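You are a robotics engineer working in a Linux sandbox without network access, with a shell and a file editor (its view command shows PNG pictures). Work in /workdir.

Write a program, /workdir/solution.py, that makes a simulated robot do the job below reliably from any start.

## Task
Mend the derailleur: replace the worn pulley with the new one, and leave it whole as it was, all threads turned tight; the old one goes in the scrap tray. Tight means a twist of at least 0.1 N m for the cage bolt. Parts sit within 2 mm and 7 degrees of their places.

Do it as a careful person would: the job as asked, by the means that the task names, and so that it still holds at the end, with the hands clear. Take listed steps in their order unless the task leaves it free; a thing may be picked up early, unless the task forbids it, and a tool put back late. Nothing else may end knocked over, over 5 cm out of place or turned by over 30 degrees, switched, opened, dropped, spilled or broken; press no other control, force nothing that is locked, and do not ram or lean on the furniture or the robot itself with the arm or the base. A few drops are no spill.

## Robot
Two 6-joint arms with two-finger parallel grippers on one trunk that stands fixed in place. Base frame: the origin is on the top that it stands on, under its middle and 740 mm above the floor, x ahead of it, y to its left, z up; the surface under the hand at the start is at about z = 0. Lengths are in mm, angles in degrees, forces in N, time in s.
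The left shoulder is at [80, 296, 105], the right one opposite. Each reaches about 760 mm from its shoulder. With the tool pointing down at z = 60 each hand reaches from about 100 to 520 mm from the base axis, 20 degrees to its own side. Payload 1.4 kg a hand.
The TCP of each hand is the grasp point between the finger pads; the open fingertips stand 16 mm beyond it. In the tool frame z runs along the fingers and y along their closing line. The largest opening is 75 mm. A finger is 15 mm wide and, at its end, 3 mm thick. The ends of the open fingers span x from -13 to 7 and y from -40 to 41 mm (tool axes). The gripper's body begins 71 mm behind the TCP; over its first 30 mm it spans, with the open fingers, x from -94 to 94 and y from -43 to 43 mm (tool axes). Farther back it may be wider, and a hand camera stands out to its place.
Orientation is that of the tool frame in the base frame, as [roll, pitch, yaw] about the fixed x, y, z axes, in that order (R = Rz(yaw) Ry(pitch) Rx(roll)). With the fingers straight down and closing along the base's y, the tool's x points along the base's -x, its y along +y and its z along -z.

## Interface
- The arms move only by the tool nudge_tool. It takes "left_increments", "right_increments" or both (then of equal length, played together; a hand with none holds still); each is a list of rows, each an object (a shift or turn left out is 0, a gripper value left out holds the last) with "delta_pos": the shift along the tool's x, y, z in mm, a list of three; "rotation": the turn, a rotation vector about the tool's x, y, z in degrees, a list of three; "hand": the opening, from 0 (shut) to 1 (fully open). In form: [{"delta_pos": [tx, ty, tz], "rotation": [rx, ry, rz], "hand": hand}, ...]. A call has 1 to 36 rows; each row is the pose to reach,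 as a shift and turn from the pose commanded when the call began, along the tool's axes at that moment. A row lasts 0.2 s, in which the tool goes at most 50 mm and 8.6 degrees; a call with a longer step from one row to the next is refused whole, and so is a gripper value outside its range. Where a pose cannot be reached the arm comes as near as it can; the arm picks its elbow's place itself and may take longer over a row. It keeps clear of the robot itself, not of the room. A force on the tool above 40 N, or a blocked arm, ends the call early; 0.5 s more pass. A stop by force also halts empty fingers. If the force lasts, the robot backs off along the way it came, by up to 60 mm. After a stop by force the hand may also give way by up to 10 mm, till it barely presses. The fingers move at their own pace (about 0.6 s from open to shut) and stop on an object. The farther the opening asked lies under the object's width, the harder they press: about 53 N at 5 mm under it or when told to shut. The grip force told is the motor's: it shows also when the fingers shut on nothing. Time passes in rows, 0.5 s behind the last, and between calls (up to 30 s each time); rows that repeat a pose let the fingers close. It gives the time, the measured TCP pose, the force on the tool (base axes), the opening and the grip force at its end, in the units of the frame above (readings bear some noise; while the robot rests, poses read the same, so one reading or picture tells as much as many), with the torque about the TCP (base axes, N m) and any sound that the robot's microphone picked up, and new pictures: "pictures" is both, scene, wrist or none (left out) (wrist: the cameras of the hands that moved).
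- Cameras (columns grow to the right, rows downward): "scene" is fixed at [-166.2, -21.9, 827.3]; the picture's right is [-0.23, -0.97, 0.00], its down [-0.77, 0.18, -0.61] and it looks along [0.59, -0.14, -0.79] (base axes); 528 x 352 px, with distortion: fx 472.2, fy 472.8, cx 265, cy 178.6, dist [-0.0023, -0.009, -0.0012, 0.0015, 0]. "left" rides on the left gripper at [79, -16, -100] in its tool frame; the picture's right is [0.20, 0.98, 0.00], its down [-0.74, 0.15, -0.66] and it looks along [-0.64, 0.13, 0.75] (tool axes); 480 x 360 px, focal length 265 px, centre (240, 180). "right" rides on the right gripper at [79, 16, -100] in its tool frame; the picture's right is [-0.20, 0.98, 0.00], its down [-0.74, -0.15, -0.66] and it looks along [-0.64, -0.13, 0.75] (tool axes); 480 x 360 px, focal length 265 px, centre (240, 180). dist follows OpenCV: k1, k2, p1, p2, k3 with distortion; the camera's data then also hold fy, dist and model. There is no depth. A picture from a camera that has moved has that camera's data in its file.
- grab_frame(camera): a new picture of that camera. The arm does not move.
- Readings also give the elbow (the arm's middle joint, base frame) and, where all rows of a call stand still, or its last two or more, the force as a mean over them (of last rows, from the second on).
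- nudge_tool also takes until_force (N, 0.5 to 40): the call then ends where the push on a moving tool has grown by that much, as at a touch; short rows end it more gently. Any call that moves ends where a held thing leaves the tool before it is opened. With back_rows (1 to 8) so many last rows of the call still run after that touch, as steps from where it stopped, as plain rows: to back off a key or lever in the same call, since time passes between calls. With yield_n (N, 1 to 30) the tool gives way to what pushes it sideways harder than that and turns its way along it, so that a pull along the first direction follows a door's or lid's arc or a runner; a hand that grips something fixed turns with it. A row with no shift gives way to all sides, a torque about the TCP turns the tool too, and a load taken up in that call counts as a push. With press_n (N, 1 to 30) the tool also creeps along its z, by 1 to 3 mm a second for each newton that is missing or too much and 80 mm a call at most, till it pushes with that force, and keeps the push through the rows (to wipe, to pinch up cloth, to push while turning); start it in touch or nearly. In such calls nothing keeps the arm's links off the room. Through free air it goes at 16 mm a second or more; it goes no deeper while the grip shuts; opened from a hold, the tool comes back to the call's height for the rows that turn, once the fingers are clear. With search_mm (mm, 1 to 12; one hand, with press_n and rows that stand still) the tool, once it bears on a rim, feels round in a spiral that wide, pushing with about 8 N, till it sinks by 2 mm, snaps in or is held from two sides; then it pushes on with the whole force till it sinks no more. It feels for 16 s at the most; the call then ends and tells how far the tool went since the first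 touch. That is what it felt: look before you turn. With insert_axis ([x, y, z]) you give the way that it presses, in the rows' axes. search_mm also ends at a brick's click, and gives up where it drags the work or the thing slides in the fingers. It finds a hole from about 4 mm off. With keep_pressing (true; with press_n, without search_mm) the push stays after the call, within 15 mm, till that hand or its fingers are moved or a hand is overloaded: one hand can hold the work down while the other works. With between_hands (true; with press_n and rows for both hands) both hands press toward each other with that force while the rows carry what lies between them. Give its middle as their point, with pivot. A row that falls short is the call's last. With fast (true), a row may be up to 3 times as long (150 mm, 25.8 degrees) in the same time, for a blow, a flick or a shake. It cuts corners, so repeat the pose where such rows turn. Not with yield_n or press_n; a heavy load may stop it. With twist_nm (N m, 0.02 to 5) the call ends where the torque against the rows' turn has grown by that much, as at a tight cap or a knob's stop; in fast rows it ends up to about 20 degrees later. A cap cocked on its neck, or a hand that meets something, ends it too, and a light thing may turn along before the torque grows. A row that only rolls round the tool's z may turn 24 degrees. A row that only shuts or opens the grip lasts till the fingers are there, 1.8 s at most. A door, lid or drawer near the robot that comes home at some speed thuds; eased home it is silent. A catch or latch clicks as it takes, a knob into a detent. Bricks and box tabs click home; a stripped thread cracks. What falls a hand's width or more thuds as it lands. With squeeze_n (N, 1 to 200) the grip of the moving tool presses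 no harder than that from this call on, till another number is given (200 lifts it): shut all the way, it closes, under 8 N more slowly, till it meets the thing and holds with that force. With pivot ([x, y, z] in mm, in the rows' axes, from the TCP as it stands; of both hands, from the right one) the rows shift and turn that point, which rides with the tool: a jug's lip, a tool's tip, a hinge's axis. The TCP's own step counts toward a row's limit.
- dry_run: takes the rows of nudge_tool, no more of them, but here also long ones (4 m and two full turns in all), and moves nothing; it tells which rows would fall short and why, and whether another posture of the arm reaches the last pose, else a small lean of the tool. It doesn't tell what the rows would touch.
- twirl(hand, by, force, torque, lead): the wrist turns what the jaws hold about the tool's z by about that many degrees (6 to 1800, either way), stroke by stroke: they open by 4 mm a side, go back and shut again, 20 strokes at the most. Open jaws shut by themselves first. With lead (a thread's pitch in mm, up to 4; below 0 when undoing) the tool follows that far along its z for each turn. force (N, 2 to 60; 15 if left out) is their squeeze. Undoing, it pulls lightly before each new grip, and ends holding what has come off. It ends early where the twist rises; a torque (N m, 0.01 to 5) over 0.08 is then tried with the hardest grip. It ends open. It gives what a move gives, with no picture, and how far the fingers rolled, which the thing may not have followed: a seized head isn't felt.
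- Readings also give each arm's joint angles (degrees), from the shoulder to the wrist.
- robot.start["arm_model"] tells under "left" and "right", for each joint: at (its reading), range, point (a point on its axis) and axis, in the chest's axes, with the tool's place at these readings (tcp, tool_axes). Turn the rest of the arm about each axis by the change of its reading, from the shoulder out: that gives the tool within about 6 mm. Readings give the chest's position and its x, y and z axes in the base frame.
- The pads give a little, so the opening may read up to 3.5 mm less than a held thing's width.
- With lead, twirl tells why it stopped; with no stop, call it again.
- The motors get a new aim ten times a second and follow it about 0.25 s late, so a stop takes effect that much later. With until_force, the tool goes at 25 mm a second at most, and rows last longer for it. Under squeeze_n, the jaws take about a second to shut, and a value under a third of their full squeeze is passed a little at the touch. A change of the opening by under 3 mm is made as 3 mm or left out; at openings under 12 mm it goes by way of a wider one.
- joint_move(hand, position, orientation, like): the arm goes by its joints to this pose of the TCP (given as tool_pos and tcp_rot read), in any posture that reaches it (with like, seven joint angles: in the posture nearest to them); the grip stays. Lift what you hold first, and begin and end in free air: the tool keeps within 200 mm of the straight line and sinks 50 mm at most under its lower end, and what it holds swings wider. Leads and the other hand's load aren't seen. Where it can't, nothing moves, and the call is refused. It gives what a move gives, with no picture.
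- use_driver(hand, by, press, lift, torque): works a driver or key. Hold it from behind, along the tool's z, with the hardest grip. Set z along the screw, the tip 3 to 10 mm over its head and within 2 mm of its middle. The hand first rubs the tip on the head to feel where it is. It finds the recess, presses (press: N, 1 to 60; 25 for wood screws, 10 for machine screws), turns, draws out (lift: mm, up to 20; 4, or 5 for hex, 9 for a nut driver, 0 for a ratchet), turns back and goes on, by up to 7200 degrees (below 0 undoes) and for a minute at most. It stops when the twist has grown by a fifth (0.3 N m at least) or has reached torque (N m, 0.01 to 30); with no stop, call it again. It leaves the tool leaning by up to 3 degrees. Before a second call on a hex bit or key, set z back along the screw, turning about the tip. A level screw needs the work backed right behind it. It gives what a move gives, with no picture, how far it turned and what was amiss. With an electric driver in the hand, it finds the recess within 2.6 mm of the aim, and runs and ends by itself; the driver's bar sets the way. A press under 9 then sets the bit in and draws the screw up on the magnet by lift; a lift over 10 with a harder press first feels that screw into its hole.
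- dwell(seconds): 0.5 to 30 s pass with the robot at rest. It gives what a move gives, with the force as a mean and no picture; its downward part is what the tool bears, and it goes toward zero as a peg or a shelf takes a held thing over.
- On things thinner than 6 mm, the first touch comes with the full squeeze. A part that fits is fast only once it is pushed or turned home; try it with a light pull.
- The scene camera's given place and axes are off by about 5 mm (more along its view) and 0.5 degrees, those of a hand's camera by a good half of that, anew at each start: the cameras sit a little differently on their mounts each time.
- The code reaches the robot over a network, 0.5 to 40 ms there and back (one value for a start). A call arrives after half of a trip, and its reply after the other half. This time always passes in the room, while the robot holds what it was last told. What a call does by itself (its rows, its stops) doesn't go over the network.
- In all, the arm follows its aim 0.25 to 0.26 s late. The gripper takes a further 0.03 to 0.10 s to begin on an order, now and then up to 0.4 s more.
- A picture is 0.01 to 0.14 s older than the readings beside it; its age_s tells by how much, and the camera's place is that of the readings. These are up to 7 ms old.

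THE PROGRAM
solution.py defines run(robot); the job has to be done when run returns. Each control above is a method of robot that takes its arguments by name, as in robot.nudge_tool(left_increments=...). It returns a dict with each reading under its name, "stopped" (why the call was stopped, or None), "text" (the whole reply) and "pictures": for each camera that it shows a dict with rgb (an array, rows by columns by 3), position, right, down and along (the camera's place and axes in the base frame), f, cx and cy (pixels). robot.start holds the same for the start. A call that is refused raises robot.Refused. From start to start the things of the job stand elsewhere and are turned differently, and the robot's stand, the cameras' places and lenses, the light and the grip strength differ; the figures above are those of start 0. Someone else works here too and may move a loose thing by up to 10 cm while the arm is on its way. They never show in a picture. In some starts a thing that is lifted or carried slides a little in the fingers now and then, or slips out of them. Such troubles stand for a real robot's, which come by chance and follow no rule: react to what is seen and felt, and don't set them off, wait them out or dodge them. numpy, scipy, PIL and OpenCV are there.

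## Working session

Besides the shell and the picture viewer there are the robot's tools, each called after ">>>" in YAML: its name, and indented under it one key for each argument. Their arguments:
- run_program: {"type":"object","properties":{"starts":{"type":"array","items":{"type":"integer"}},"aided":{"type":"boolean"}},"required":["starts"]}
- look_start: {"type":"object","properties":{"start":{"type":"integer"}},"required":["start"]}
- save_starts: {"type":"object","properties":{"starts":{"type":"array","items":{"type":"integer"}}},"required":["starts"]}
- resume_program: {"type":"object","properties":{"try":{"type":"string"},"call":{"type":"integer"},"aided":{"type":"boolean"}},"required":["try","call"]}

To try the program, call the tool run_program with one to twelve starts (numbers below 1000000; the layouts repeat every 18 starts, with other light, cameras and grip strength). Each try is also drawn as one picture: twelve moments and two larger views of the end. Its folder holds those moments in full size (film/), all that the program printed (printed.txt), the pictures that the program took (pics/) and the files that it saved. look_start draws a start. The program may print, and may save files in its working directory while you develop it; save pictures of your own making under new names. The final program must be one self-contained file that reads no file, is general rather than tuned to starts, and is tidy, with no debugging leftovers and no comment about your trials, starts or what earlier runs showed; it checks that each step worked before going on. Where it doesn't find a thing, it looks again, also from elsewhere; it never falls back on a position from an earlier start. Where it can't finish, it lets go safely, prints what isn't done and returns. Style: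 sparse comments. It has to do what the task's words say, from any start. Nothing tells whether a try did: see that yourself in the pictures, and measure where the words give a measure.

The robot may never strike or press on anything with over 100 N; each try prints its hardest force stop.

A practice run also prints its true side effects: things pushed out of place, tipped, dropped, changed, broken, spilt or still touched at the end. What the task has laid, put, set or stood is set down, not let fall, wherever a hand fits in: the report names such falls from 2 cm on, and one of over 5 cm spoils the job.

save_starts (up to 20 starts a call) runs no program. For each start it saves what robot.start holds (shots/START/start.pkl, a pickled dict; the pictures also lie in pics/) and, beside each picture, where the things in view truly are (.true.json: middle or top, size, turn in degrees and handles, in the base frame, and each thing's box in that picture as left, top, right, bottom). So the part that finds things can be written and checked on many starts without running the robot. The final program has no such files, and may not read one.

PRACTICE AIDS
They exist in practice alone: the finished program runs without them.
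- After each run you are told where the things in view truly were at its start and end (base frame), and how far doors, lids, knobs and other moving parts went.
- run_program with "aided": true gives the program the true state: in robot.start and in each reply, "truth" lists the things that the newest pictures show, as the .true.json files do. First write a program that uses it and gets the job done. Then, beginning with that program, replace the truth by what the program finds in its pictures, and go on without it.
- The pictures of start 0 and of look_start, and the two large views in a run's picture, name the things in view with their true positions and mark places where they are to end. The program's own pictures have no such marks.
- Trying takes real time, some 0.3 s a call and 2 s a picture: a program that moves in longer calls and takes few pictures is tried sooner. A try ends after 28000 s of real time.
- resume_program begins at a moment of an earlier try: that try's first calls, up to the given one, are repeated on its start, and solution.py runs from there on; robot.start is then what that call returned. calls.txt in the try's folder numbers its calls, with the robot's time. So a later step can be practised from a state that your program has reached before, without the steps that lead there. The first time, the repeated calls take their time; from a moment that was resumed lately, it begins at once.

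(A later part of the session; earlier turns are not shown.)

```bash
cd /workdir; : > config.py; ls; wc -l src/*; cat src/f_job.py
```

```text
__pycache__
build.py
config.py
dev.py
edges.py
mk.sh
mont.py
off.py
old
pics
pv.py
runs
shots
solution.py
src
start0
sub.py
sv.py
t1.py
t2.py
t3.py
t4.py
t5.py
tmp
tr.sh
   227 src/a_geom.py
   161 src/b_vision.py
   220 src/c_arm.py
   137 src/d_find.py
   242 src/e_job.py
   476 src/f_job.py
    13 src/x1.py
    32 src/x10.py
    34 src/x11.py
    29 src/x12.py
    24 src/x13.py
    30 src/x14.py
    21 src/x15.py
    30 src/x16.py
    32 src/x17.py
    13 src/x18.py
    17 src/x2.py
    24 src/x3.py
    29 src/x4.py
    19 src/x5.py
    23 src/x6.py
    20 src/x7.py
    27 src/x8.py
    28 src/x9.py
    88 src/x_base.py
    92 src/z_dev.py
  2088 total


# ---------------------------------------------------------------- the job

DISC_Z = 6.65
PITCH, THREAD, TIGHT = 0.8, 5.0, 0.1
TRIES = 7


def hub_grip(pulley, yaw, lean):
    """The fingers astride the hub with their lowest corner on the disc."""
    side = np.sign(lean)
    corner = [-side * min(6.2, 4 / np.tan(np.radians(2 * abs(lean) + 0.1))), 0, DISC_Z]
    return pulley @ Pose(R=spin(yaw)) @ Pose(corner, turn([0, -lean, 0]) @ down(0)) @ Pose([-6.2 * side, 0, 0])


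class Pulley:
    width, opening, radius, foot = 21.8, 36, 35, 0.0
    play, turns = [1, 0.5, 1, 1.5, 2, 3], (0, -TOOTH / 3, TOOTH / 3)
    clear, poised, caught, engaged, wobble = 17, 17, 8.7, 2.5, 5

    def __init__(self, name, edges, colour, fill, tilt):
        self.name, self.edges, self.colour, self.fill, self.tilt, self.pose = name, edges, colour, fill, tilt, None

    def grips(self):
        return [(hub_grip(self.pose, yaw, lean), 5 * (lean != 0) + abs(lean) / 4)
                for yaw in range(0, 360, 10) for lean in (0, 8, 15, 20, 25, 30, 35, 39, 42, 45, -15, -30)]

    def find(self, picture, table, leaflet):
        tilts = [np.zeros(3)] + [spin(way) @ [self.tilt, 0, 0] for way in range(0, 360, 60)]
        guesses = [spot @ Pose(R=turn(tilt) @ spin(k * TOOTH / 4)) @ Pose([0, 0, -DISC_Z])
                   for z in (12, PULLEY_Z + 8) for spot in table.spots([picture], self.colour, leaflet, z, self.fill)
                   if np.linalg.norm(spot.p - picture.camera.p) < 350 for tilt in tilts for k in range(4)]
        return fit_part(picture, self.edges, guesses, ([6, 6, 8], [0.4 * self.tilt] * 2, 5), 8, 27, 0.72)


class Plate:
    name, edges, pose, seat = 'cage plate', PLATE, None, None
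    width, opening, radius, foot = 4.0, 14, 52, 3.0
    play, turns = [1, 0.4, 0.5, 0.7, 0.8, 0.5], (0,)
    clear, poised, caught, engaged, wobble = 11, 4.5, 0.7, 4, 0

    def grips(self):
        return [(self.pose @ Pose(R=down(yaw)), yaw / 6) for yaw in (0, 180)]

    def find(self, picture, table, leaflet):
        guesses = [self.pose] + [max(spun(guess, (0, 180)), key=lambda pose: pose.R[:, 0] @ self.pose.R[:, 0])
                                 for z in (8, PLATE_Z) for guess in plate_candidates(picture, z)]
        return fit_part(picture, PLATE, guesses, ([4, 4, 6], [4, 4, 3]), 10, 35)


class Job(Bench):
    def __init__(self, robot):
        super().__init__(robot)
        self.new = Pulley('new pulley', NEW, Table.red, 0.15, 25)
        self.worn = Pulley('worn pulley', WORN, Table.dark, 0.4, 12)
        self.plate = Plate()
        self.heights = {0: 0.0, SPAN: 0.0}

    def steps(self):
        return [('finding the parts', self.find_parts),
                ('undoing the first cage bolt', lambda: self.undo(0)),
                ('undoing the second cage bolt', lambda: self.undo(SPAN)),
                ('taking the cage plate off', self.remove_plate),
                ('scrapping the worn pulley', self.scrap_worn),
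                ('fitting the new pulley', self.fit_new),
                ('putting the cage plate back', self.return_plate),
                ('running the second cage bolt in', lambda: self.run_in(SPAN)),
                ('running the first cage bolt in', lambda: self.run_in(0)),
                ('tightening the first cage bolt', lambda: self.tighten(0)),
                ('tightening the second cage bolt', lambda: self.tighten(SPAN))]

    def attempt(self, step):
        """Runs a step till it works; each step takes things up as it finds them."""
        for k in range(TRIES):
            try:
                if k:
                    self.get_clear()
                step()
                return True
            except (Trouble, self.arm.robot.Refused) as trouble:
                print(f'Setback: {trouble}.')
        return False

    def get_clear(self):
        if not self.arm.load:
            self.arm.fingers(max(self.arm.width, 21))
        self.leave()

    def withdraw(self):
        if self.arm.load:
            self.lay_aside()
        self.leave()
        self.arm.travel(self.outlook(-10, 230, 150), 40)

    def find_parts(self):
        self.calibrate_camera()
        self.find_derailleur()
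        self.calibrate_arm()
        pictures = self.survey()
        more = self.views(MORE_VIEWS)
        while not (spots := self.table.spots(pictures, Table.red, self.leaflet, 12)):
            pictures = [next(more, None)]
            if pictures == [None]:
                raise Trouble("the new pulley wasn't found")
        self.new.pose = spots[0].raised(-DISC_Z)

    # ------------------------------------------------------------ picking up and laying down

    def sight(self, part, picture):
        pose = part.find(picture, self.table, self.leaflet)
        if pose:
            part.pose = level(pose) if pose.tilt < 5 else pose
        return bool(pose)

    def search(self, part):
        pictures = []
        for picture in self.views_around(part.pose):
            if self.sight(part, picture):
                return
            pictures.append(picture)
        spots = self.table.spots(pictures, Table.red, self.leaflet, 12) if part is self.new else []
        if not spots:
            raise Trouble(f"the {part.name} wasn't found")
        part.pose = spots[0].raised(-DISC_Z)

    def approach(self, part):
        """Measures from close by how a part lies, and gives the way to the best grip on it."""
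        for _ in range(2):
            way = self.plan(part.grips(), part.opening)
            if way:
                self.go_to_perch(way, 60)
                if self.sight(part, self.picture()) and (way := self.plan(part.grips(), part.opening)):
                    return way
            self.search(part)
        raise Trouble(f"the hand can't get at the {part.name}")

    def take(self, part):
        """Closes in on a part, following it in pictures, and lifts it."""
        arm, way = self.arm, self.approach(part)
        grip = part.pose.inverse() @ way[-1]
        self.go_to_perch(way, 60)
        for back, sigma in ((45, 4), (12, 2), (5, 1)):
            goal = part.pose @ grip
            if arm.room(goal) < -4:
                raise Trouble(f'the {part.name} lies farther out than it seemed')
            stage = self.backed(goal, back) if back > 20 else goal.shifted(part.pose.R[:, 2] * back)
            arm.move(stage, 60 if back > 20 else part.opening, pace=15)
            arm.settle(stage, 0.8 if back > 20 else 0.5, 3)
            seen = fit_part(self.picture(), part.edges, [part.pose], ([sigma] * 3, [sigma, sigma, 3]), 3 * sigma)
            if seen is None:
                raise Trouble(f"the {part.name} isn't where it was")
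            part.pose = seen
        self.grip_and_lift(part, part.pose @ grip)
        self.leave()

    def grip_and_lift(self, part, goal):
        """The tips feel for the part's face before they shut."""
        arm, normal = self.arm, part.pose.R[:, 2]
        arm.settle(goal.shifted(3 * normal), 0.6, 3)
        arm.move(goal.shifted(-4 * normal), pace=2, touching=True)
        arm.shift(2.5 * normal, touching=True)
        arm.fingers(0, squeeze_n=40)
        if abs(arm.width - part.width) > 0.9 + 0.08 * part.width:
            arm.fingers(part.opening)
            raise Trouble(f"the {part.name} wasn't gripped well")
        arm.load, arm.held = part, goal.inverse() @ part.pose
        arm.shift(22 * normal, pace=2, touching=True)
        self.picture(fresh_grip=True)

    def release(self):
        self.arm.fingers(self.arm.unload().opening)

    def way_down(self, spot):
        arm = self.arm
        places = spun(Pose(spot.raised(arm.load.foot).p, level(arm.pose @ arm.held).R), range(0, 360, 15))
        way = self.plan([(place @ arm.held.inverse(), abs(wrap(15 * k)) / 90) for k, place in enumerate(places)], arm.load.opening)
        if way is None:
            raise Trouble(f'there is no room to lay the {arm.load.name} down')
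        return way

    def set_down(self, way):
        arm, goal = self.arm, way[-1]
        self.go_to_perch(way)
        arm.move(way[2], pace=12)
        arm.move(goal.raised(10), pace=8)
        arm.move(goal.raised(-5), pace=2, touching=True)
        self.release()
        arm.shift(UP * 16, pace=4)

    def lay_aside(self, spot=None):
        part = self.arm.load
        self.set_down(self.way_down(spot or self.free_spot(self.frame(POST.p), part.radius)))
        part.pose = level(part.pose)

    def put_on(self, seat):
        """Lowers the load onto its seat. Where it is caught on a rim, it is wiggled; it is let go once it has engaged."""
        arm, part = self.arm, self.arm.load

        def over(height):
            return (seat() @ arm.held.inverse()).raised(height)

        arm.travel(over(0).at_height(HIGH))
        self.look(8)
        for height in (part.clear + 2, part.clear):
            self.servo(over(height))
        arm.settle(over(part.clear), 0.4)
        arm.settle(over(part.poised), 0.4, pace=1.5)
        for reach in (3, 4, 2.5, 5):
            arm.move(over(part.caught - 3), pace=1.5, touching=True)
            height = arm.pose.p[2] - over(0).p[2]
            if height < part.caught:
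                break
            arm.wiggle(over(height), reach, part.wobble)
        arm.move(over(-3), pace=1.5, touching=True)
        if arm.pose.p[2] - over(0).p[2] > part.engaged:
            arm.move(over(part.clear + 6), pace=2, touching=True)
            raise Trouble(f"the {part.name} didn't go home")
        self.release()
        arm.shift(UP * 22, pace=5)

    # ------------------------------------------------------------ the pulleys

    def scrap_worn(self):
        arm, worn = self.arm, self.worn
        if not worn.pose:
            self.pull_worn()
        elif not arm.load:
            self.search(worn)
            if self.in_tray(worn.pose):
                return
            self.take(worn)
        way = self.way_to_tray()
        self.set_down(way)
        arm.move(way[2], 60)
        seen = fit_part(self.picture(), WORN, spun(worn.pose, worn.turns), ([3] * 3, [3, 3, 6]), 8, share=0.5)
        if not (seen and self.in_tray(seen)):
            raise Trouble('the worn pulley is not seen in the tray')

    def pull_worn(self):
        pose = self.frame @ POST @ Pose(R=spin(180))
        goal = hub_grip(pose, self.outward() - 200, 0)
        self.leave()
        self.arm.travel(goal.at_height(HIGH), self.worn.opening)
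        self.look(8)
        for height in (14, 5):
            self.servo(goal.raised(height))
        self.worn.pose, self.on_post = pose, None
        self.grip_and_lift(self.worn, goal)

    def in_tray(self, pose):
        return self.tray and (abs(self.tray.inverse()(pose.p)) < [62, 42, 14]).all()

    def way_to_tray(self):
        more = self.views_around(self.tray or self.frame)
        for _ in range(len(ALL_VIEWS)):
            if self.tray is None:
                self.leave()
                self.tray = self.table.tray([next(more)])
                continue
            way = self.way_down(self.tray.raised(4))
            self.go_to_perch(way)
            before, self.tray = self.tray, self.table.tray([self.picture()])
            if self.tray and np.linalg.norm(self.tray.p - before.p) < 12:
                return way
        raise Trouble("the scrap tray wasn't found")

    def fit_new(self):
        """A pulley that can't be gripped square where it lies is first laid down nearby."""
        arm, new, post = self.arm, self.new, self.frame(POST.p)
        self.on_post = None
        if not arm.load:
            self.take(new)
        if arm.held.tilt > 7:
            self.lay_aside()
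            self.take(new)
        if arm.held.tilt > 7:
            raise Trouble('the new pulley sits askew in the fingers')
        arm.travel(self.at(SPAN, 0, HIGH, self.outward()))
        self.put_on(lambda: Pose(post, level(arm.pose @ arm.held).R))
        self.on_post = NEW[:0]
        arm.fingers(60)
        seen = fit_part(self.look(), NEW, [Pose(post, level(new.pose).R)], ([2] * 3, [3, 3, 6]), 4)
        if seen is None or np.linalg.norm(seen.p - post) > 2.5:
            raise Trouble('the new pulley is not seen home on its post')
        self.on_post = NEW[NEW.name == 'new'].placed(Pose(POST.p, level(self.frame.inverse() @ seen).R))

    # ------------------------------------------------------------ the plate

    def near_seat(self):
        return bool(np.linalg.norm((self.plate.pose.p - self.frame(PLATE_SEAT.p)) / [6, 6, 25]) < 1)

    def remove_plate(self):
        arm, plate, seat = self.arm, self.plate, self.frame @ PLATE_SEAT
        if plate.pose and not arm.load:
            self.search(plate)
            self.plate_on = self.near_seat()
            for x in (0, SPAN) * int(self.plate_on):
                self.undo(x)
        spot = self.free_spot(seat.p, plate.radius)
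        if self.plate_on:
            self.lift_plate()
        elif not arm.load:
            self.take(plate)
        self.lay_aside(spot)
        self.bare &= np.linalg.norm(self.table.grid.xy - plate.pose.p[:2], axis=2) > plate.radius

    def lift_plate(self):
        arm, plate = self.arm, self.plate
        plate.seat = max(spun(self.frame @ PLATE_SEAT, (0, 180)), key=lambda pose: arm.room(pose @ Pose(R=down(0))))
        goal = plate.seat @ Pose(R=down(0))
        self.leave()
        arm.travel(goal.at_height(HIGH), plate.opening)
        self.look(8)
        self.servo(goal.raised(13))
        plate.pose, self.plate_on = plate.seat, False
        self.grip_and_lift(plate, goal)
        if arm.pose.p[2] < goal.p[2] + 6:
            arm.move(goal, pace=2, touching=True)
            self.release()
            raise Trouble('the cage plate is still held by a bolt')

    def return_plate(self):
        arm, plate = self.arm, self.plate
        if not arm.load and self.near_seat():
            self.search(plate)
        self.plate_on = not arm.load and self.near_seat()
        if self.plate_on:
            self.lift_plate()
        elif not arm.load:
            self.take(plate)
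        seat = max(spun(plate.seat, (0, 180)), key=lambda pose: arm.room(pose @ arm.held.inverse()) > 3)
        self.put_on(lambda: seat)
        self.plate_on = True
        for x in (0, SPAN):
            self.come_to_bolt(x, self.wrist_range(x)[1])
            arm.move(arm.pose.at_height(PLATE_Z - 7), pace=2, touching=True)
            if not -2.2 < arm.pose.p[2] - PLATE_Z < 1.6:
                raise Trouble("an end of the cage plate isn't felt on its seat")

    # ------------------------------------------------------------ the bolts

    def wrist_range(self, x):
        out = self.outward()
        return [next(yaw for yaw in np.arange(out + 130 * way, out, -4 * way) if self.arm.room(self.at(x, 0, 80, yaw)) > 8)
                for way in (-1, 1)]

    def gauge(self, picture, x, expected):
        """Brings up to date how far a bolt's flange stands over the plate."""
        view, found = picture.camera.inverse() @ self.frame, []
        for guess in (0, 2, 4, 6, 8):
            fit = Fit(lambda d: [(picture, FLANGE, view @ Pose(d + [x, 0, PLATE_Z + guess]), ())],
                      spread(0.1, 0.1, 2), 0, (2, 1.5, 1.5))
            found.append((fit.count(), guess + fit.x[2]))
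        count, height = max(found)
        expected = np.clip(expected, 0, THREAD)
        self.heights[x] = (expected + height) / 2 if count >= 6 else expected

    def come_to_bolt(self, x, yaw):
        self.leave()
        self.arm.travel(self.at(x, 0, HIGH, yaw), 21)
        self.look(8)
        self.gauge(self.servo(self.at(x, 0, 88, yaw)), x, self.heights[x])

    def grip_flange(self, x, yaw, hard):
        """A hard grip is made with the tips bearing on the plate, lest they ride up over the flange."""
        arm = self.arm
        goal = self.at(x, 0, PLATE_Z + max(1.8 if hard else 1.3, self.heights[x] - 0.5), yaw)
        arm.move(goal)
        arm.settle(goal, 1.0, 3)
        if hard:
            arm.move(goal.raised(-8), pace=2, touching=True)
        arm.fingers(0, squeeze_n=200 if hard else 30)

    def turn_back(self, x, yaw, risen=0.0):
        """Lets go of a bolt, rolls back to yaw and looks at it."""
        arm, out = self.arm, self.outward()
        arm.fingers(21)
        now = out + wrap(heading(-self.frame.R.T @ arm.pose.R[:, 0]) - out)
        arm.move(self.at(x, 0, PLATE_Z + self.heights[x] + 8, now))
        arm.roll(yaw - now)
        self.gauge(self.look(), x, self.heights[x] + risen)

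    def undo(self, x):
        low, high = self.wrist_range(x)
        rise = PITCH * (high - low) / 360
        self.come_to_bolt(x, low)
        left, free = THREAD - self.heights[x], 0
        for stroke in range(24):
            hard = self.heights[x] < 0.4 or stroke == 0 and left > THREAD - 1
            self.grip_flange(x, low, hard)
            self.arm.roll(high - low, rise, pace=8 if hard else 20, touching=True)
            self.turn_back(x, low, rise)
            free += self.heights[x] > THREAD - 0.45
            if free >= 3 and stroke * rise > left:
                return
        raise Trouble("a cage bolt won't come undone")

    def run_in(self, x):
        """Turns a bolt down by its flange till the fingers are felt to slip on it."""
        arm, (low, high) = self.arm, self.wrist_range(x)
        sink, spare = PITCH * (high - low) / 360, 3
        self.come_to_bolt(x, high)
        for _ in range(24):
            hard = self.heights[x] < 1.0
            spare -= self.heights[x] < 0.5
            self.grip_flange(x, high, hard)
            arm.roll(low - high + 12 * hard, -sink, touching=True, **({'pace': 8, 'twist_nm': 0.1} if hard else {}))
            seated = hard and np.mean(list(self.twist(2, 6))) > 0.07
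            self.turn_back(x, high, -sink)
            if (seated or spare < 0) and self.heights[x] < 0.6:
                return
        raise Trouble("a cage bolt won't run down")

    def twist(self, step, count):
        """Turns clockwise in small steps and yields the torque against that, as a running mean."""
        readings = []
        for _ in range(count):
            self.arm.roll(-step, pace=1, touching=True)
            readings.append(self.arm.reply['right_wrist_torque'][2])
            if len(readings) >= 4:
                yield np.mean(readings[-4:])

    def tighten(self, x):
        """Turns a bolt on by its head till the wrist feels that it is tight."""
        arm, yaw, best = self.arm, self.wrist_range(x)[1], 0
        for k in range(6):
            self.come_to_bolt(x, yaw)
            idle = np.mean(list(self.twist(2, 6)))
            if not self.grip_head(x, yaw - 12):
                continue
            for torque in self.twist(2, 30):
                best = max(best, torque - idle)
                if best > TIGHT + 0.05 or arm.width > 6.85 and best > TIGHT / 2:
                    break
            self.turn_back(x, yaw)
            if best > TIGHT + 0.01 and self.heights[x] < 0.8:
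                print(f'A cage bolt holds a twist of {best:.2f} N m.')
                return
            if best < TIGHT / 2:
                self.run_in(x)
        print(f'Not certain: a cage bolt was only felt to hold {best:.2f} N m.')

    def grip_head(self, x, yaw):
        """Grips the hexagon just over the flange and across its flats, both found by feel."""
        arm, height, turns = self.arm, 2.4, 0
        for _ in range(8):
            goal = self.at(x, 0, PLATE_Z + height, yaw - 20 * turns)
            arm.move(goal, 16)
            arm.settle(goal, 0.6, 4)
            arm.fingers(0, squeeze_n=15)
            width = arm.width
            arm.fingers(16)
            if width > 9:
                height = min(4.5, height + 0.6)
            elif width < 4:
                height -= 0.6
            elif width > 7.1 and turns < 3:
                turns += 1
            else:
                arm.fingers(0, squeeze_n=200)
                if 4 < arm.width < 9:
                    return True
                arm.fingers(16)
        return False


def run(robot):
    job = Job(robot)
    steps = job.steps()
    while steps and job.attempt(steps[0][1]):
        steps.pop(0)
    if steps:
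        print('Not done: ' + ', '.join(name for name, _ in steps) + '.')
        job.attempt(job.get_clear)
    job.attempt(job.withdraw)
```

```bash
cd /workdir; cat src/c_arm.py src/e_job.py
```

```text
# ---------------------------------------------------------------- the arm

def strides(way, pace):
    return max(np.linalg.norm(way[:3]) / pace, np.linalg.norm(way[3:]) / 7.5)


class Chain:
    JOINTS = [0, 1, 3, 4, 5, 6]
    STRETCHED = 36.0

    def __init__(self, start):
        model, chest = start['arm_model']['right'], np.array(start['chest position'])
        self.at, self.limits, points, axes = (np.array(model[key], float)[self.JOINTS]
                                              for key in ('at', 'range', 'point', 'axis'))
        self.points, self.axes = points + chest, axes / np.linalg.norm(axes, axis=1, keepdims=True)
        tool = Rotation.from_matrix(np.array(model['tool_axes']).T).as_matrix()
        self.tip = Pose(model['tcp'] + chest, tool) @ Pose([0, 0, TIP])
        self.foot = self.points[0] * [1, 1, 0]

    def forward(self, q):
        """The fingertips' pose and its slopes by the joint angles."""
        link, joints = Pose(), []
        for point, axis, angle in zip(self.points, self.axes, q - self.at):
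            joints.append((link(point), link.R @ axis))
            R = cv2.Rodrigues(axis * np.radians(angle))[0]
            link = link @ Pose(point - R @ point, R)
        tip = link @ self.tip
        points, axes = (np.array(column) for column in zip(*joints))
        return tip, np.hstack([np.radians(np.cross(axes, tip.p - points)), axes]).T

    def solve(self, goal):
        """Joint angles for a pose, and by how many degrees they keep clear of their ends."""
        base = heading(goal.p - self.foot)
        q = np.array([base, 25, 80, 65, 90, wrap(base - heading(-goal.R[:, 0]))])
        for _ in range(25):
            tip, slopes = self.forward(q)
            miss = goal.minus(tip)
            if abs(miss).max() < 0.05:
                ends = np.minimum(q - self.limits[:, 0], self.limits[:, 1] - q)
                return q, min(ends.min(), q[2] - self.STRETCHED)
            step = np.linalg.solve(slopes.T @ slopes + 1e-3 * np.eye(6), slopes.T @ miss)
            q = q + step / max(1, abs(step).max() / 15)
        return q, -90.0


class Arm:
    """The right arm. Poses are those of the fingertips' middle; what the motors read is corrected by
    offsets that are learnt from pictures of the derailleur."""
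    SLACK = np.array([0.13, 0.06, 0.06, 0.08, 0.1, 0.12])
    SOFT = 0.4
    FRICTION = np.array([0.12, 0.27, 0.27, 0.11, 0.17, 0.17])

    def __init__(self, robot):
        self.robot, self.reply = robot, robot.start
        self.chain = Chain(robot.start)
        self.mount = Pose(CAMERA_POS - [0, 0, TIP], CAMERA_ROT)
        self.offsets = np.zeros(18)
        self.doubt = spread([0.5, 0.7, 0.7, 1.2, 1.2, 1.5], [10, 10, 5], [1, 1, 4], [1.2] * 3, [0.7] * 3)
        self.slack = np.zeros(6)
        self.aim = self.reading
        self.load = self.held = None

    @property
    def reading(self):
        R = Rotation.from_euler('xyz', self.reply['right_tcp_rot'], degrees=True).as_matrix()
        return Pose(self.reply['right_tool_pos'], R) @ Pose([0, 0, TIP])

    @property
    def joints(self):
        return np.array(self.reply['right_joint angles'])[Chain.JOINTS]

    @property
    def width(self):
        return float(self.reply['right_width'])

    @property
    def force(self):
        return np.array(self.reply['right_contact_force'])

    @property
    def pose(self):
        return self.reading.plus(self.sensitivity(self.joints) @ self.offsets + self.slack)

    def sensitivity(self, q):
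        tip, slopes = self.chain.forward(q)
        lever = np.radians(np.cross(np.eye(3), tip.p - self.chain.foot - [300, 0, 80])).T
        none = np.zeros((3, 3))
        return np.hstack([slopes, np.block([[np.eye(3), lever, tip.R, none], [none, np.eye(3), none, tip.R]])])

    def slack_spread(self):
        slopes = self.chain.forward(self.joints)[1] * self.SLACK
        return slopes @ slopes.T + spread([0.12] * 3, [0.05] * 3)

    def uncertainty(self):
        A = self.sensitivity(self.joints)
        return A @ self.doubt @ A.T + self.slack_spread()

    def learn(self, pose, covariance):
        A = self.sensitivity(self.joints)
        gain = self.doubt @ A.T @ np.linalg.inv(A @ self.doubt @ A.T + self.slack_spread() + covariance)
        self.offsets = self.offsets + gain @ (pose.minus(self.reading) - A @ self.offsets)
        self.doubt = self.doubt - gain @ A @ self.doubt + 1e-4 * np.eye(18)

    def believe(self, pose):
        self.slack = pose.minus(self.reading) - self.sensitivity(self.joints) @ self.offsets

    def uncorrected(self, pose):
        return pose.plus(-self.sensitivity(self.chain.solve(pose)[0]) @ self.offsets)

    def as_read(self, goal):
        return self.reading.plus(self.uncorrected(goal).minus(self.uncorrected(self.pose)))

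    def room(self, goal):
        return self.chain.solve(self.uncorrected(goal))[1]

    def picture(self):
        picture = Picture(self.robot.grab_frame(camera='right')['pictures']['right'], self.width)
        picture.camera = self.pose @ self.mount
        picture.block_fingers(self.mount)
        return picture

    def play(self, aims, widths=None, touching=False, **options):
        """Sends commanded poses, one a row, and keeps track of where the command ends."""
        back = Pose([0, 0, -TIP])
        origin, rows = (self.aim @ back).inverse(), []
        for aim, width in zip(aims, np.broadcast_to(widths, len(aims))):
            step = origin @ aim @ back
            rows.append({'delta_pos': step.p.tolist(), 'rotation': turn_vector(step.R).tolist()})
            if width is not None:
                rows[-1]['hand'] = float(np.clip(width / OPEN, 0, 1))
        self.reply = self.robot.nudge_tool(right_increments=rows, **options)
        if self.cut_short:
            way = [pose for a, b in zip([self.aim] + aims, aims) for pose in line(a, b, 8)]
            aims = [min(way, key=lambda pose: np.linalg.norm(pose.minus(self.reading)))]
        self.aim = aims[-1]
        if not touching:
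            self.lag = np.clip(self.lag, -1.3 * self.FRICTION, 1.3 * self.FRICTION)
        if self.load and self.width < 0.6 * self.load.width:
            raise Trouble(f'the {self.unload().name} slipped out of the fingers')
        if self.reply['stopped'] and not touching:
            raise Trouble('the hand met something on its way')

    def unload(self):
        part, self.load = self.load, None
        part.pose = self.pose @ self.held
        return part

    @property
    def cut_short(self):
        return bool(self.reply['stopped']) or 'out of reach' in self.reply['text']

    @property
    def lag(self):
        """How far each joint trails its command."""
        return np.linalg.solve(self.chain.forward(self.joints)[1], self.aim.minus(self.reading))

    @lag.setter
    def lag(self, lag):
        self.aim = self.reading.plus(self.chain.forward(self.joints)[1] @ lag)

    def go(self, aim, width=None, pace=25.0, hold=0, **options):
        n = int(strides(aim.minus(self.aim), pace)) + 1
        self.play(line(self.aim, aim, min(n, 36 - hold)) + [aim] * hold, width, **options)

    def shift(self, by, width=None, **options):
        self.go(self.aim.shifted(by), width, **options)

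    def move(self, goal, width=None, touching=False, **options):
        """A straight move that leads each joint by its friction."""
        if np.abs(goal.minus(self.pose)).max() > 12:
            self.slack = np.zeros(6)
        aim = self.as_read(goal)
        slopes = self.chain.forward(self.chain.solve(aim)[0])[1]
        travel = np.linalg.solve(slopes, aim.minus(self.reading))
        share = np.clip(abs(travel) / self.SOFT, 0, 1)
        lead = share * self.FRICTION * np.sign(travel) + (1 - share) * np.clip(self.lag, -self.FRICTION, self.FRICTION)
        self.go(aim.plus(slopes @ lead), width, touching=touching, **options)
        if not touching and not self.cut_short:
            self.lag += np.where(abs(travel) > 0.6, 0.6, 0) * (lead - self.lag)

    def travel(self, goal, width=None):
        """A move through free air in which the joints turn evenly."""
        self.slack = np.zeros(6)
        pace, width = (15, None) if self.load else (25, width)
        a, b = (self.chain.solve(pose)[0] for pose in (self.aim, self.as_read(goal)))
        way = [self.chain.forward(q)[0] for q in np.linspace(a, b, 9)]
        n = int(8 * max(strides(q.minus(p), pace) for p, q in zip(way, way[1:]))) + 1
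        aims = [self.chain.forward(q)[0] for q in np.linspace(a, b, n + 1)[1:]]
        for k in range(0, n, 36):
            self.play(aims[k:k + 36], width)

    def settle(self, goal, within=0.5, tries=6, pace=25.0):
        for _ in range(tries):
            miss = goal.minus(self.pose)
            if np.linalg.norm(miss[:3] * [1, 1, 0.7]) < within and np.linalg.norm(miss[3:]) < 0.8:
                return
            self.move(goal, pace=pace)

    def fingers(self, width, **options):
        self.play([self.aim] * 3, width, touching=True, **options)

    def roll(self, angle, rise=0.0, pace=20.0, **options):
        """Turns about the fingers' axis, anticlockwise as seen from above."""
        start, n = self.pose, min(35, int(abs(angle) / pace) + 1)
        zero, aims = self.uncorrected(start).p, []
        for share in np.arange(1, n + 1) / n:
            turned = Pose(R=spin(-angle * share))
            shift = self.uncorrected((start @ turned).raised(rise * share)).p - zero
            aims.append((self.aim @ turned).shifted(shift))
        self.play(aims + aims[-1:], **options)

    def wiggle(self, goal, reach, lean):
        """Circles about a pose while bearing down, twisting to and fro and leaning the way it goes."""
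        aim, aims = self.as_read(goal).raised(-4), []
        for k in range(36):
            swell = min(1, (k + 1) / 4, (35 - k) / 8)
            way = swell * spin(30 * k + 100 * reach)[:, 0]
            aims.append(aim.plus(np.r_[reach * way, lean * np.cross(UP, way) + UP * 2.5 * swell * np.sin(1.4 * k)]))
        self.play(aims, touching=True)


# ---------------------------------------------------------------- looking and moving about

NEAR_VIEWS = [(h, 225, 150, 0) for h in (55, 27, 0, -27)]
FAR_VIEWS = [(h, 330, 210, 20) for h in (-26, -9, 8, 25)]
MORE_VIEWS = [(h, 280, 150, 5) for h in (45, 15, -15, -45)] + [(h, 160, 155, 0) for h in (-35, 0, 35)]
ALL_VIEWS = NEAR_VIEWS + FAR_VIEWS + MORE_VIEWS
POST = Pose([SPAN, 0, PULLEY_Z])
HIGH = 105.0


def spun(pose, angles):
    return [pose @ Pose(R=spin(angle)) for angle in angles]


def level(pose):
    return Pose(pose.p, spin(heading(pose.R[:, 0])))


def fit_part(picture, edges, guesses, sigmas, search, least=20, share=0.6, camera=None):
    """The pose of a part that agrees best with a picture, or None."""
    view, best = (camera or picture.camera).inverse(), None
    for guess in guesses:
        fit = Fit(lambda x: [(picture, edges, view @ guess.plus(x), ())], spread(*sigmas), search)
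        if fit.count() >= least and fit.share() > share:
            least, best = fit.count() + 1, guess.plus(fit.x)
    return best


class Bench:
    """What the hand knows of its surroundings, and how it gets about in them."""

    def __init__(self, robot):
        self.arm = Arm(robot)
        self.frame = self.table = self.bare = self.leaflet = self.tray = None
        self.columns = []
        self.on_post, self.plate_on = WORN.placed(POST @ Pose(R=spin(180))), True

    def outline(self):
        edges, cover = STAND + GUIDE.placed(Pose([0, 0, PULLEY_Z], spin(180))), list(STAND_COVER)
        if self.on_post:
            cover.append((64, (SPAN, 0), (SPAN, 0), 25))
        edges += self.on_post or INNER
        if self.plate_on:
            edges += PLATE.placed(PLATE_SEAT)
            cover += moved_cover(PLATE_COVER, PLATE_SEAT) + [(HEAD_Z, (x, 0), (x, 0), 4.3) for x in (0, SPAN)]
        return edges, cover

    def picture(self, fresh_grip=False):
        """Takes a picture; a load is measured in it, as it may have slid, and then masked."""
        arm, picture = self.arm, self.arm.picture()
        if arm.load:
            edges, play = arm.load.edges, np.array(arm.load.play)
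            slid = [Pose(R=turn([0, angle, 0])) @ held for angle in (0, -12, 12) for held in spun(arm.held, arm.load.turns)]
            seen = (fit_part(picture, edges, [arm.held], play, 2, 15, 0.7, arm.mount)
                    or fit_part(picture, edges, slid, 3 * play, 10, 15, 0.55, arm.mount))
            if seen and (fresh_grip or (abs(seen.minus(arm.held)) > [0.9, 0.9, 1.5, 2.5, 2.5, 2.5]).any()):
                arm.held = seen
            picture.block(arm.mount.inverse()(arm.held(edges.points)))
        return picture

    def look(self, search=4):
        """Takes a picture and corrects the hand's pose by the derailleur, if enough of that shows."""
        arm, picture = self.arm, self.picture()
        edges, cover = self.outline()
        arm.slack = np.zeros(6)
        prior = arm.pose
        fit = Fit(lambda x: [(picture, edges, (prior.plus(x) @ arm.mount).inverse() @ self.frame, cover)],
                  4 * arm.uncertainty(), search, (5, 4, 3, 2, 1.5, 1.5) if search > 8 else (3, 2, 1.5, 1.5))
        if fit.count() > 24 and fit.share() > 0.5:
            if fit.count() > 50:
                arm.learn(prior.plus(fit.x), 4 * fit.covariance)
            arm.believe(prior.plus(fit.x))
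        picture.camera = arm.pose @ arm.mount
        return picture

    def servo(self, goal):
        self.arm.move(goal)
        self.arm.settle(goal)
        return self.look()

    def at(self, x, y, z, yaw):
        return self.frame @ Pose([x, y, z], down(yaw))

    def outlook(self, bearing, radius, z, lean=0):
        return Pose(self.arm.chain.foot + spin(bearing) @ [radius, 0, z], spin(bearing) @ turn([0, -lean, 0]) @ down(0))

    def outward(self):
        """The heading, in the derailleur's frame, that points away from the arm's foot."""
        return heading(self.frame.R.T @ (self.frame(PLATE_SEAT.p) - self.arm.chain.foot))

    def views(self, outlooks):
        for outlook in outlooks:
            self.arm.travel(self.outlook(*outlook), OPEN)
            yield self.look(8) if self.frame else self.picture()

    def views_around(self, pose):
        """Pictures of the whole table, the nearest to a pose first."""
        self.leave()
        return self.views(sorted(ALL_VIEWS, key=lambda view: np.linalg.norm(self.outlook(*view)([-40, 0, view[2]]) - pose.p)))

    def calibrate_camera(self):
        arm, start = self.arm, self.arm.robot.start
        pictures = [Picture(start['pictures']['right'], start['right_width'])]
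        for width in (20, 40, 10):
            arm.travel(self.outlook(width - 15, 290, 140), width)
            arm.fingers(width)
            pictures.append(Picture(arm.robot.grab_frame(camera='right')['pictures']['right'], arm.width))
            arm.mount, share = find_mount(pictures)
            if share > 0.7:
                return
        raise Trouble("the fingers can't be made out in the hand's camera")

    def find_derailleur(self):
        edges, cover = self.outline()
        outlooks = [(h, r, 140) for r in (225, 305, 265) for h in (10, -10, 30)] + ALL_VIEWS
        for picture in chain([self.picture()], self.views(outlooks)):
            for plate in plate_candidates(picture, PLATE_Z):
                for guess in spun(plate, (0, 180)):
                    view = picture.camera.inverse()
                    fit = Fit(lambda x: [(picture, edges, view @ guess.plus(x) @ PLATE_SEAT.inverse(), cover)],
                              spread([2, 2, 6], [3, 3, 2]), 0, (6, 5, 4, 3, 2, 1.5))
                    if fit.count() > 80 and fit.share() > 0.6:
                        seen = guess.plus(fit.x)
                        self.frame = level(seen).at_height(PLATE_Z) @ PLATE_SEAT.inverse()
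                        self.arm.learn(self.frame @ PLATE_SEAT @ seen.inverse() @ self.arm.pose, spread([2] * 3, [1] * 3))
                        return
        raise Trouble("the derailleur wasn't found")

    def calibrate_arm(self):
        out = self.outward()
        for ahead, yaw, lean in ((0, 0, 0), (10, -55, 0), (0, 0, 22), (10, 40, 0), (20, 80, 0)):
            tips = self.frame @ PLATE_SEAT @ Pose([0, 0, HIGH + 5 - PLATE_Z], spin(out + yaw))
            self.arm.travel(tips @ Pose([ahead, 0, 0], turn([0, -lean, 0]) @ down(0)), 45)
            self.look(12)

    def survey(self):
        pictures = list(self.views(NEAR_VIEWS + FAR_VIEWS))
        self.table = Table(pictures, self.arm.chain.foot)
        self.bare = self.table.surface(pictures) > 0
        self.leaflet, self.tray = self.table.leaflet(pictures), self.table.tray(pictures)
        driver = self.table.driver(pictures)
        self.columns = [] if driver is None else [(157, driver, driver, 22)]
        return pictures

    def gap(self, points, floor):
        """The least distance of points from the things that stand higher than floor."""
        solids = STAND_SOLIDS + [(73, (SPAN, 0), (SPAN, 0), 26)] * bool(self.on_post) \
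            + [(RIB_Z, (0, 0), (SPAN, 0), 15)] * self.plate_on
        gaps = [np.maximum(off_line(points, a, b) - radius, points[:, 2] - top).min()
                for top, a, b, radius in moved_cover(solids, self.frame) + self.columns if top > floor]
        if self.leaflet:
            local = self.leaflet.inverse()(points)
            outside = abs(local[:, 0]) - LEAFLET_SIZE[0] / 2, local[:, 2] - LEAFLET_SIZE[1], local @ LEAFLET_FACE
            gaps.append(np.max(outside, 0).min() - 10)
        return min(gaps, default=np.inf)

    def backed(self, goal, by):
        """Drawn back along the fingers, and leant outward about the goal as far as it takes to be reached."""
        across = spin(heading(goal.p - self.arm.chain.foot))[:, 1]
        for lean in range(0, 48, 4):
            pose = Pose(goal.p, turn(-lean * across) @ goal.R) @ Pose([0, 0, -by])
            if self.arm.room(pose) > 3:
                break
        return pose

    def way_to(self, goal):
        """From a gate high over the table by way of a perch down to the goal."""
        perch, foot = self.backed(goal, 115), self.arm.chain.foot
        radius = min(300, np.linalg.norm((perch.p - foot)[:2]))
        gate = Pose(self.outlook(heading(perch.p - foot), radius, 125).p, down(heading(-perch.R[:, 0])))
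        return [gate, perch, self.backed(goal, 45), goal]

    def plan(self, options, width):
        """Of options given as pose and cost, the way to the best that can be reached."""
        hand, roomy = hand_points(width), 14
        points = np.vstack([hand, self.arm.held(self.arm.load.edges.points)]) if self.arm.load else hand
        rim = arc([0, 0, 0], 24, 12, RED, 'rim').points
        cover = moved_cover(self.outline()[1], self.frame)
        ground = np.where(cv2.erode(np.uint8(self.bare), np.ones((7, 7))), 0, 36)
        floor = options[0][0].p[2] + 12

        def clearance(pose):
            body = pose(hand[hand[:, 2] < -60])
            return min(roomy, self.gap(pose(points), floor), (body[:, 2] - self.table.grid.lookup(ground, body)).min() - 5)

        ranked = []
        for goal, cost in options:
            hidden = covered(goal.p + rim, (goal @ Pose([0, 0, -25]) @ self.arm.mount).p, cover).mean()
            cost += 8 * hidden + abs(wrap(heading(-goal.R[:, 0]) - heading(goal.p - self.arm.chain.foot))) / 60
            if clearance(goal) > 1:
                ranked.append((clearance(goal) - cost, cost, goal))
        best, chosen = -np.inf, None
        for bound, cost, goal in sorted(ranked, key=lambda entry: -entry[0]):
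            if bound > best and self.arm.room(goal) > 2:
                way, cost = self.way_to(goal), cost + max(0, 10 - self.arm.room(goal)) / 2
                gap = min(clearance(pose) for a, b in zip(way, way[1:]) for pose in line(a, b, 5))
                if gap > 1 and gap - cost > best and min(map(self.arm.room, way)) > 1:
                    best, chosen = gap - cost, way
        return chosen

    def go_to_perch(self, way, width=None):
        gate, perch = way[:2]
        if np.linalg.norm(self.arm.pose.p - perch.p) > 60:
            self.leave()
            self.arm.travel(gate, width)
        self.arm.travel(perch, width)

    def leave(self):
        """Draws the hand back and up to where it can travel freely."""
        arm = self.arm
        if arm.pose.p[2] < HIGH - 5:
            start = arm.pose
            for by in (45, 115):
                if arm.pose.p[2] < HIGH - 5:
                    arm.move(self.backed(start, min(by, (HIGH + 5 - start.p[2]) / abs(start.R[2, 2]))), pace=12)
        away = arm.pose.p - arm.chain.foot
        if np.linalg.norm(away[:2]) > 370 or arm.pose.tilt > 10 and arm.pose.p[2] < 150:
            place = self.outlook(heading(away), min(300, np.linalg.norm(away[:2])), 125).p
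            arm.travel(Pose(place, down(heading(-arm.pose.R[:, 0]))))

    def free_spot(self, near, radius):
        """A bare patch of table, within easy reach and just looked at."""
        grid = self.table.grid
        for _ in range(4):
            room = cv2.distanceTransform(np.uint8(self.bare), cv2.DIST_L2, 5) * grid.pitch
            for _, a, b, r in moved_cover(STAND_SOLIDS + [(73, (SPAN, 0), (SPAN, 0), 26)], self.frame):
                room = np.minimum(room, off_line(grid.xy, a, b) - r)
            usable = (room > radius + 15) & (self.table.radius > 200) & (self.table.radius < 380)
            if not usable.any():
                break
            spot = grid.peak(np.where(usable, -np.linalg.norm(grid.xy - near[:2], axis=2), -1e6))[1]
            away = spot - self.arm.chain.foot[:2]
            self.leave()
            picture, = self.views([(heading(away), min(300, np.linalg.norm(away) + 10), 140)])
            patch = self.table.hues(picture, 0)[2] & (np.linalg.norm(grid.xy - spot, axis=2) < radius + 5)
            taken = patch & (self.table.surface([picture]) <= 0)
            if taken.sum() < 12:
                return Pose([*spot, 0])
            self.bare &= ~taken
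        raise Trouble('there is no free patch of table')
```

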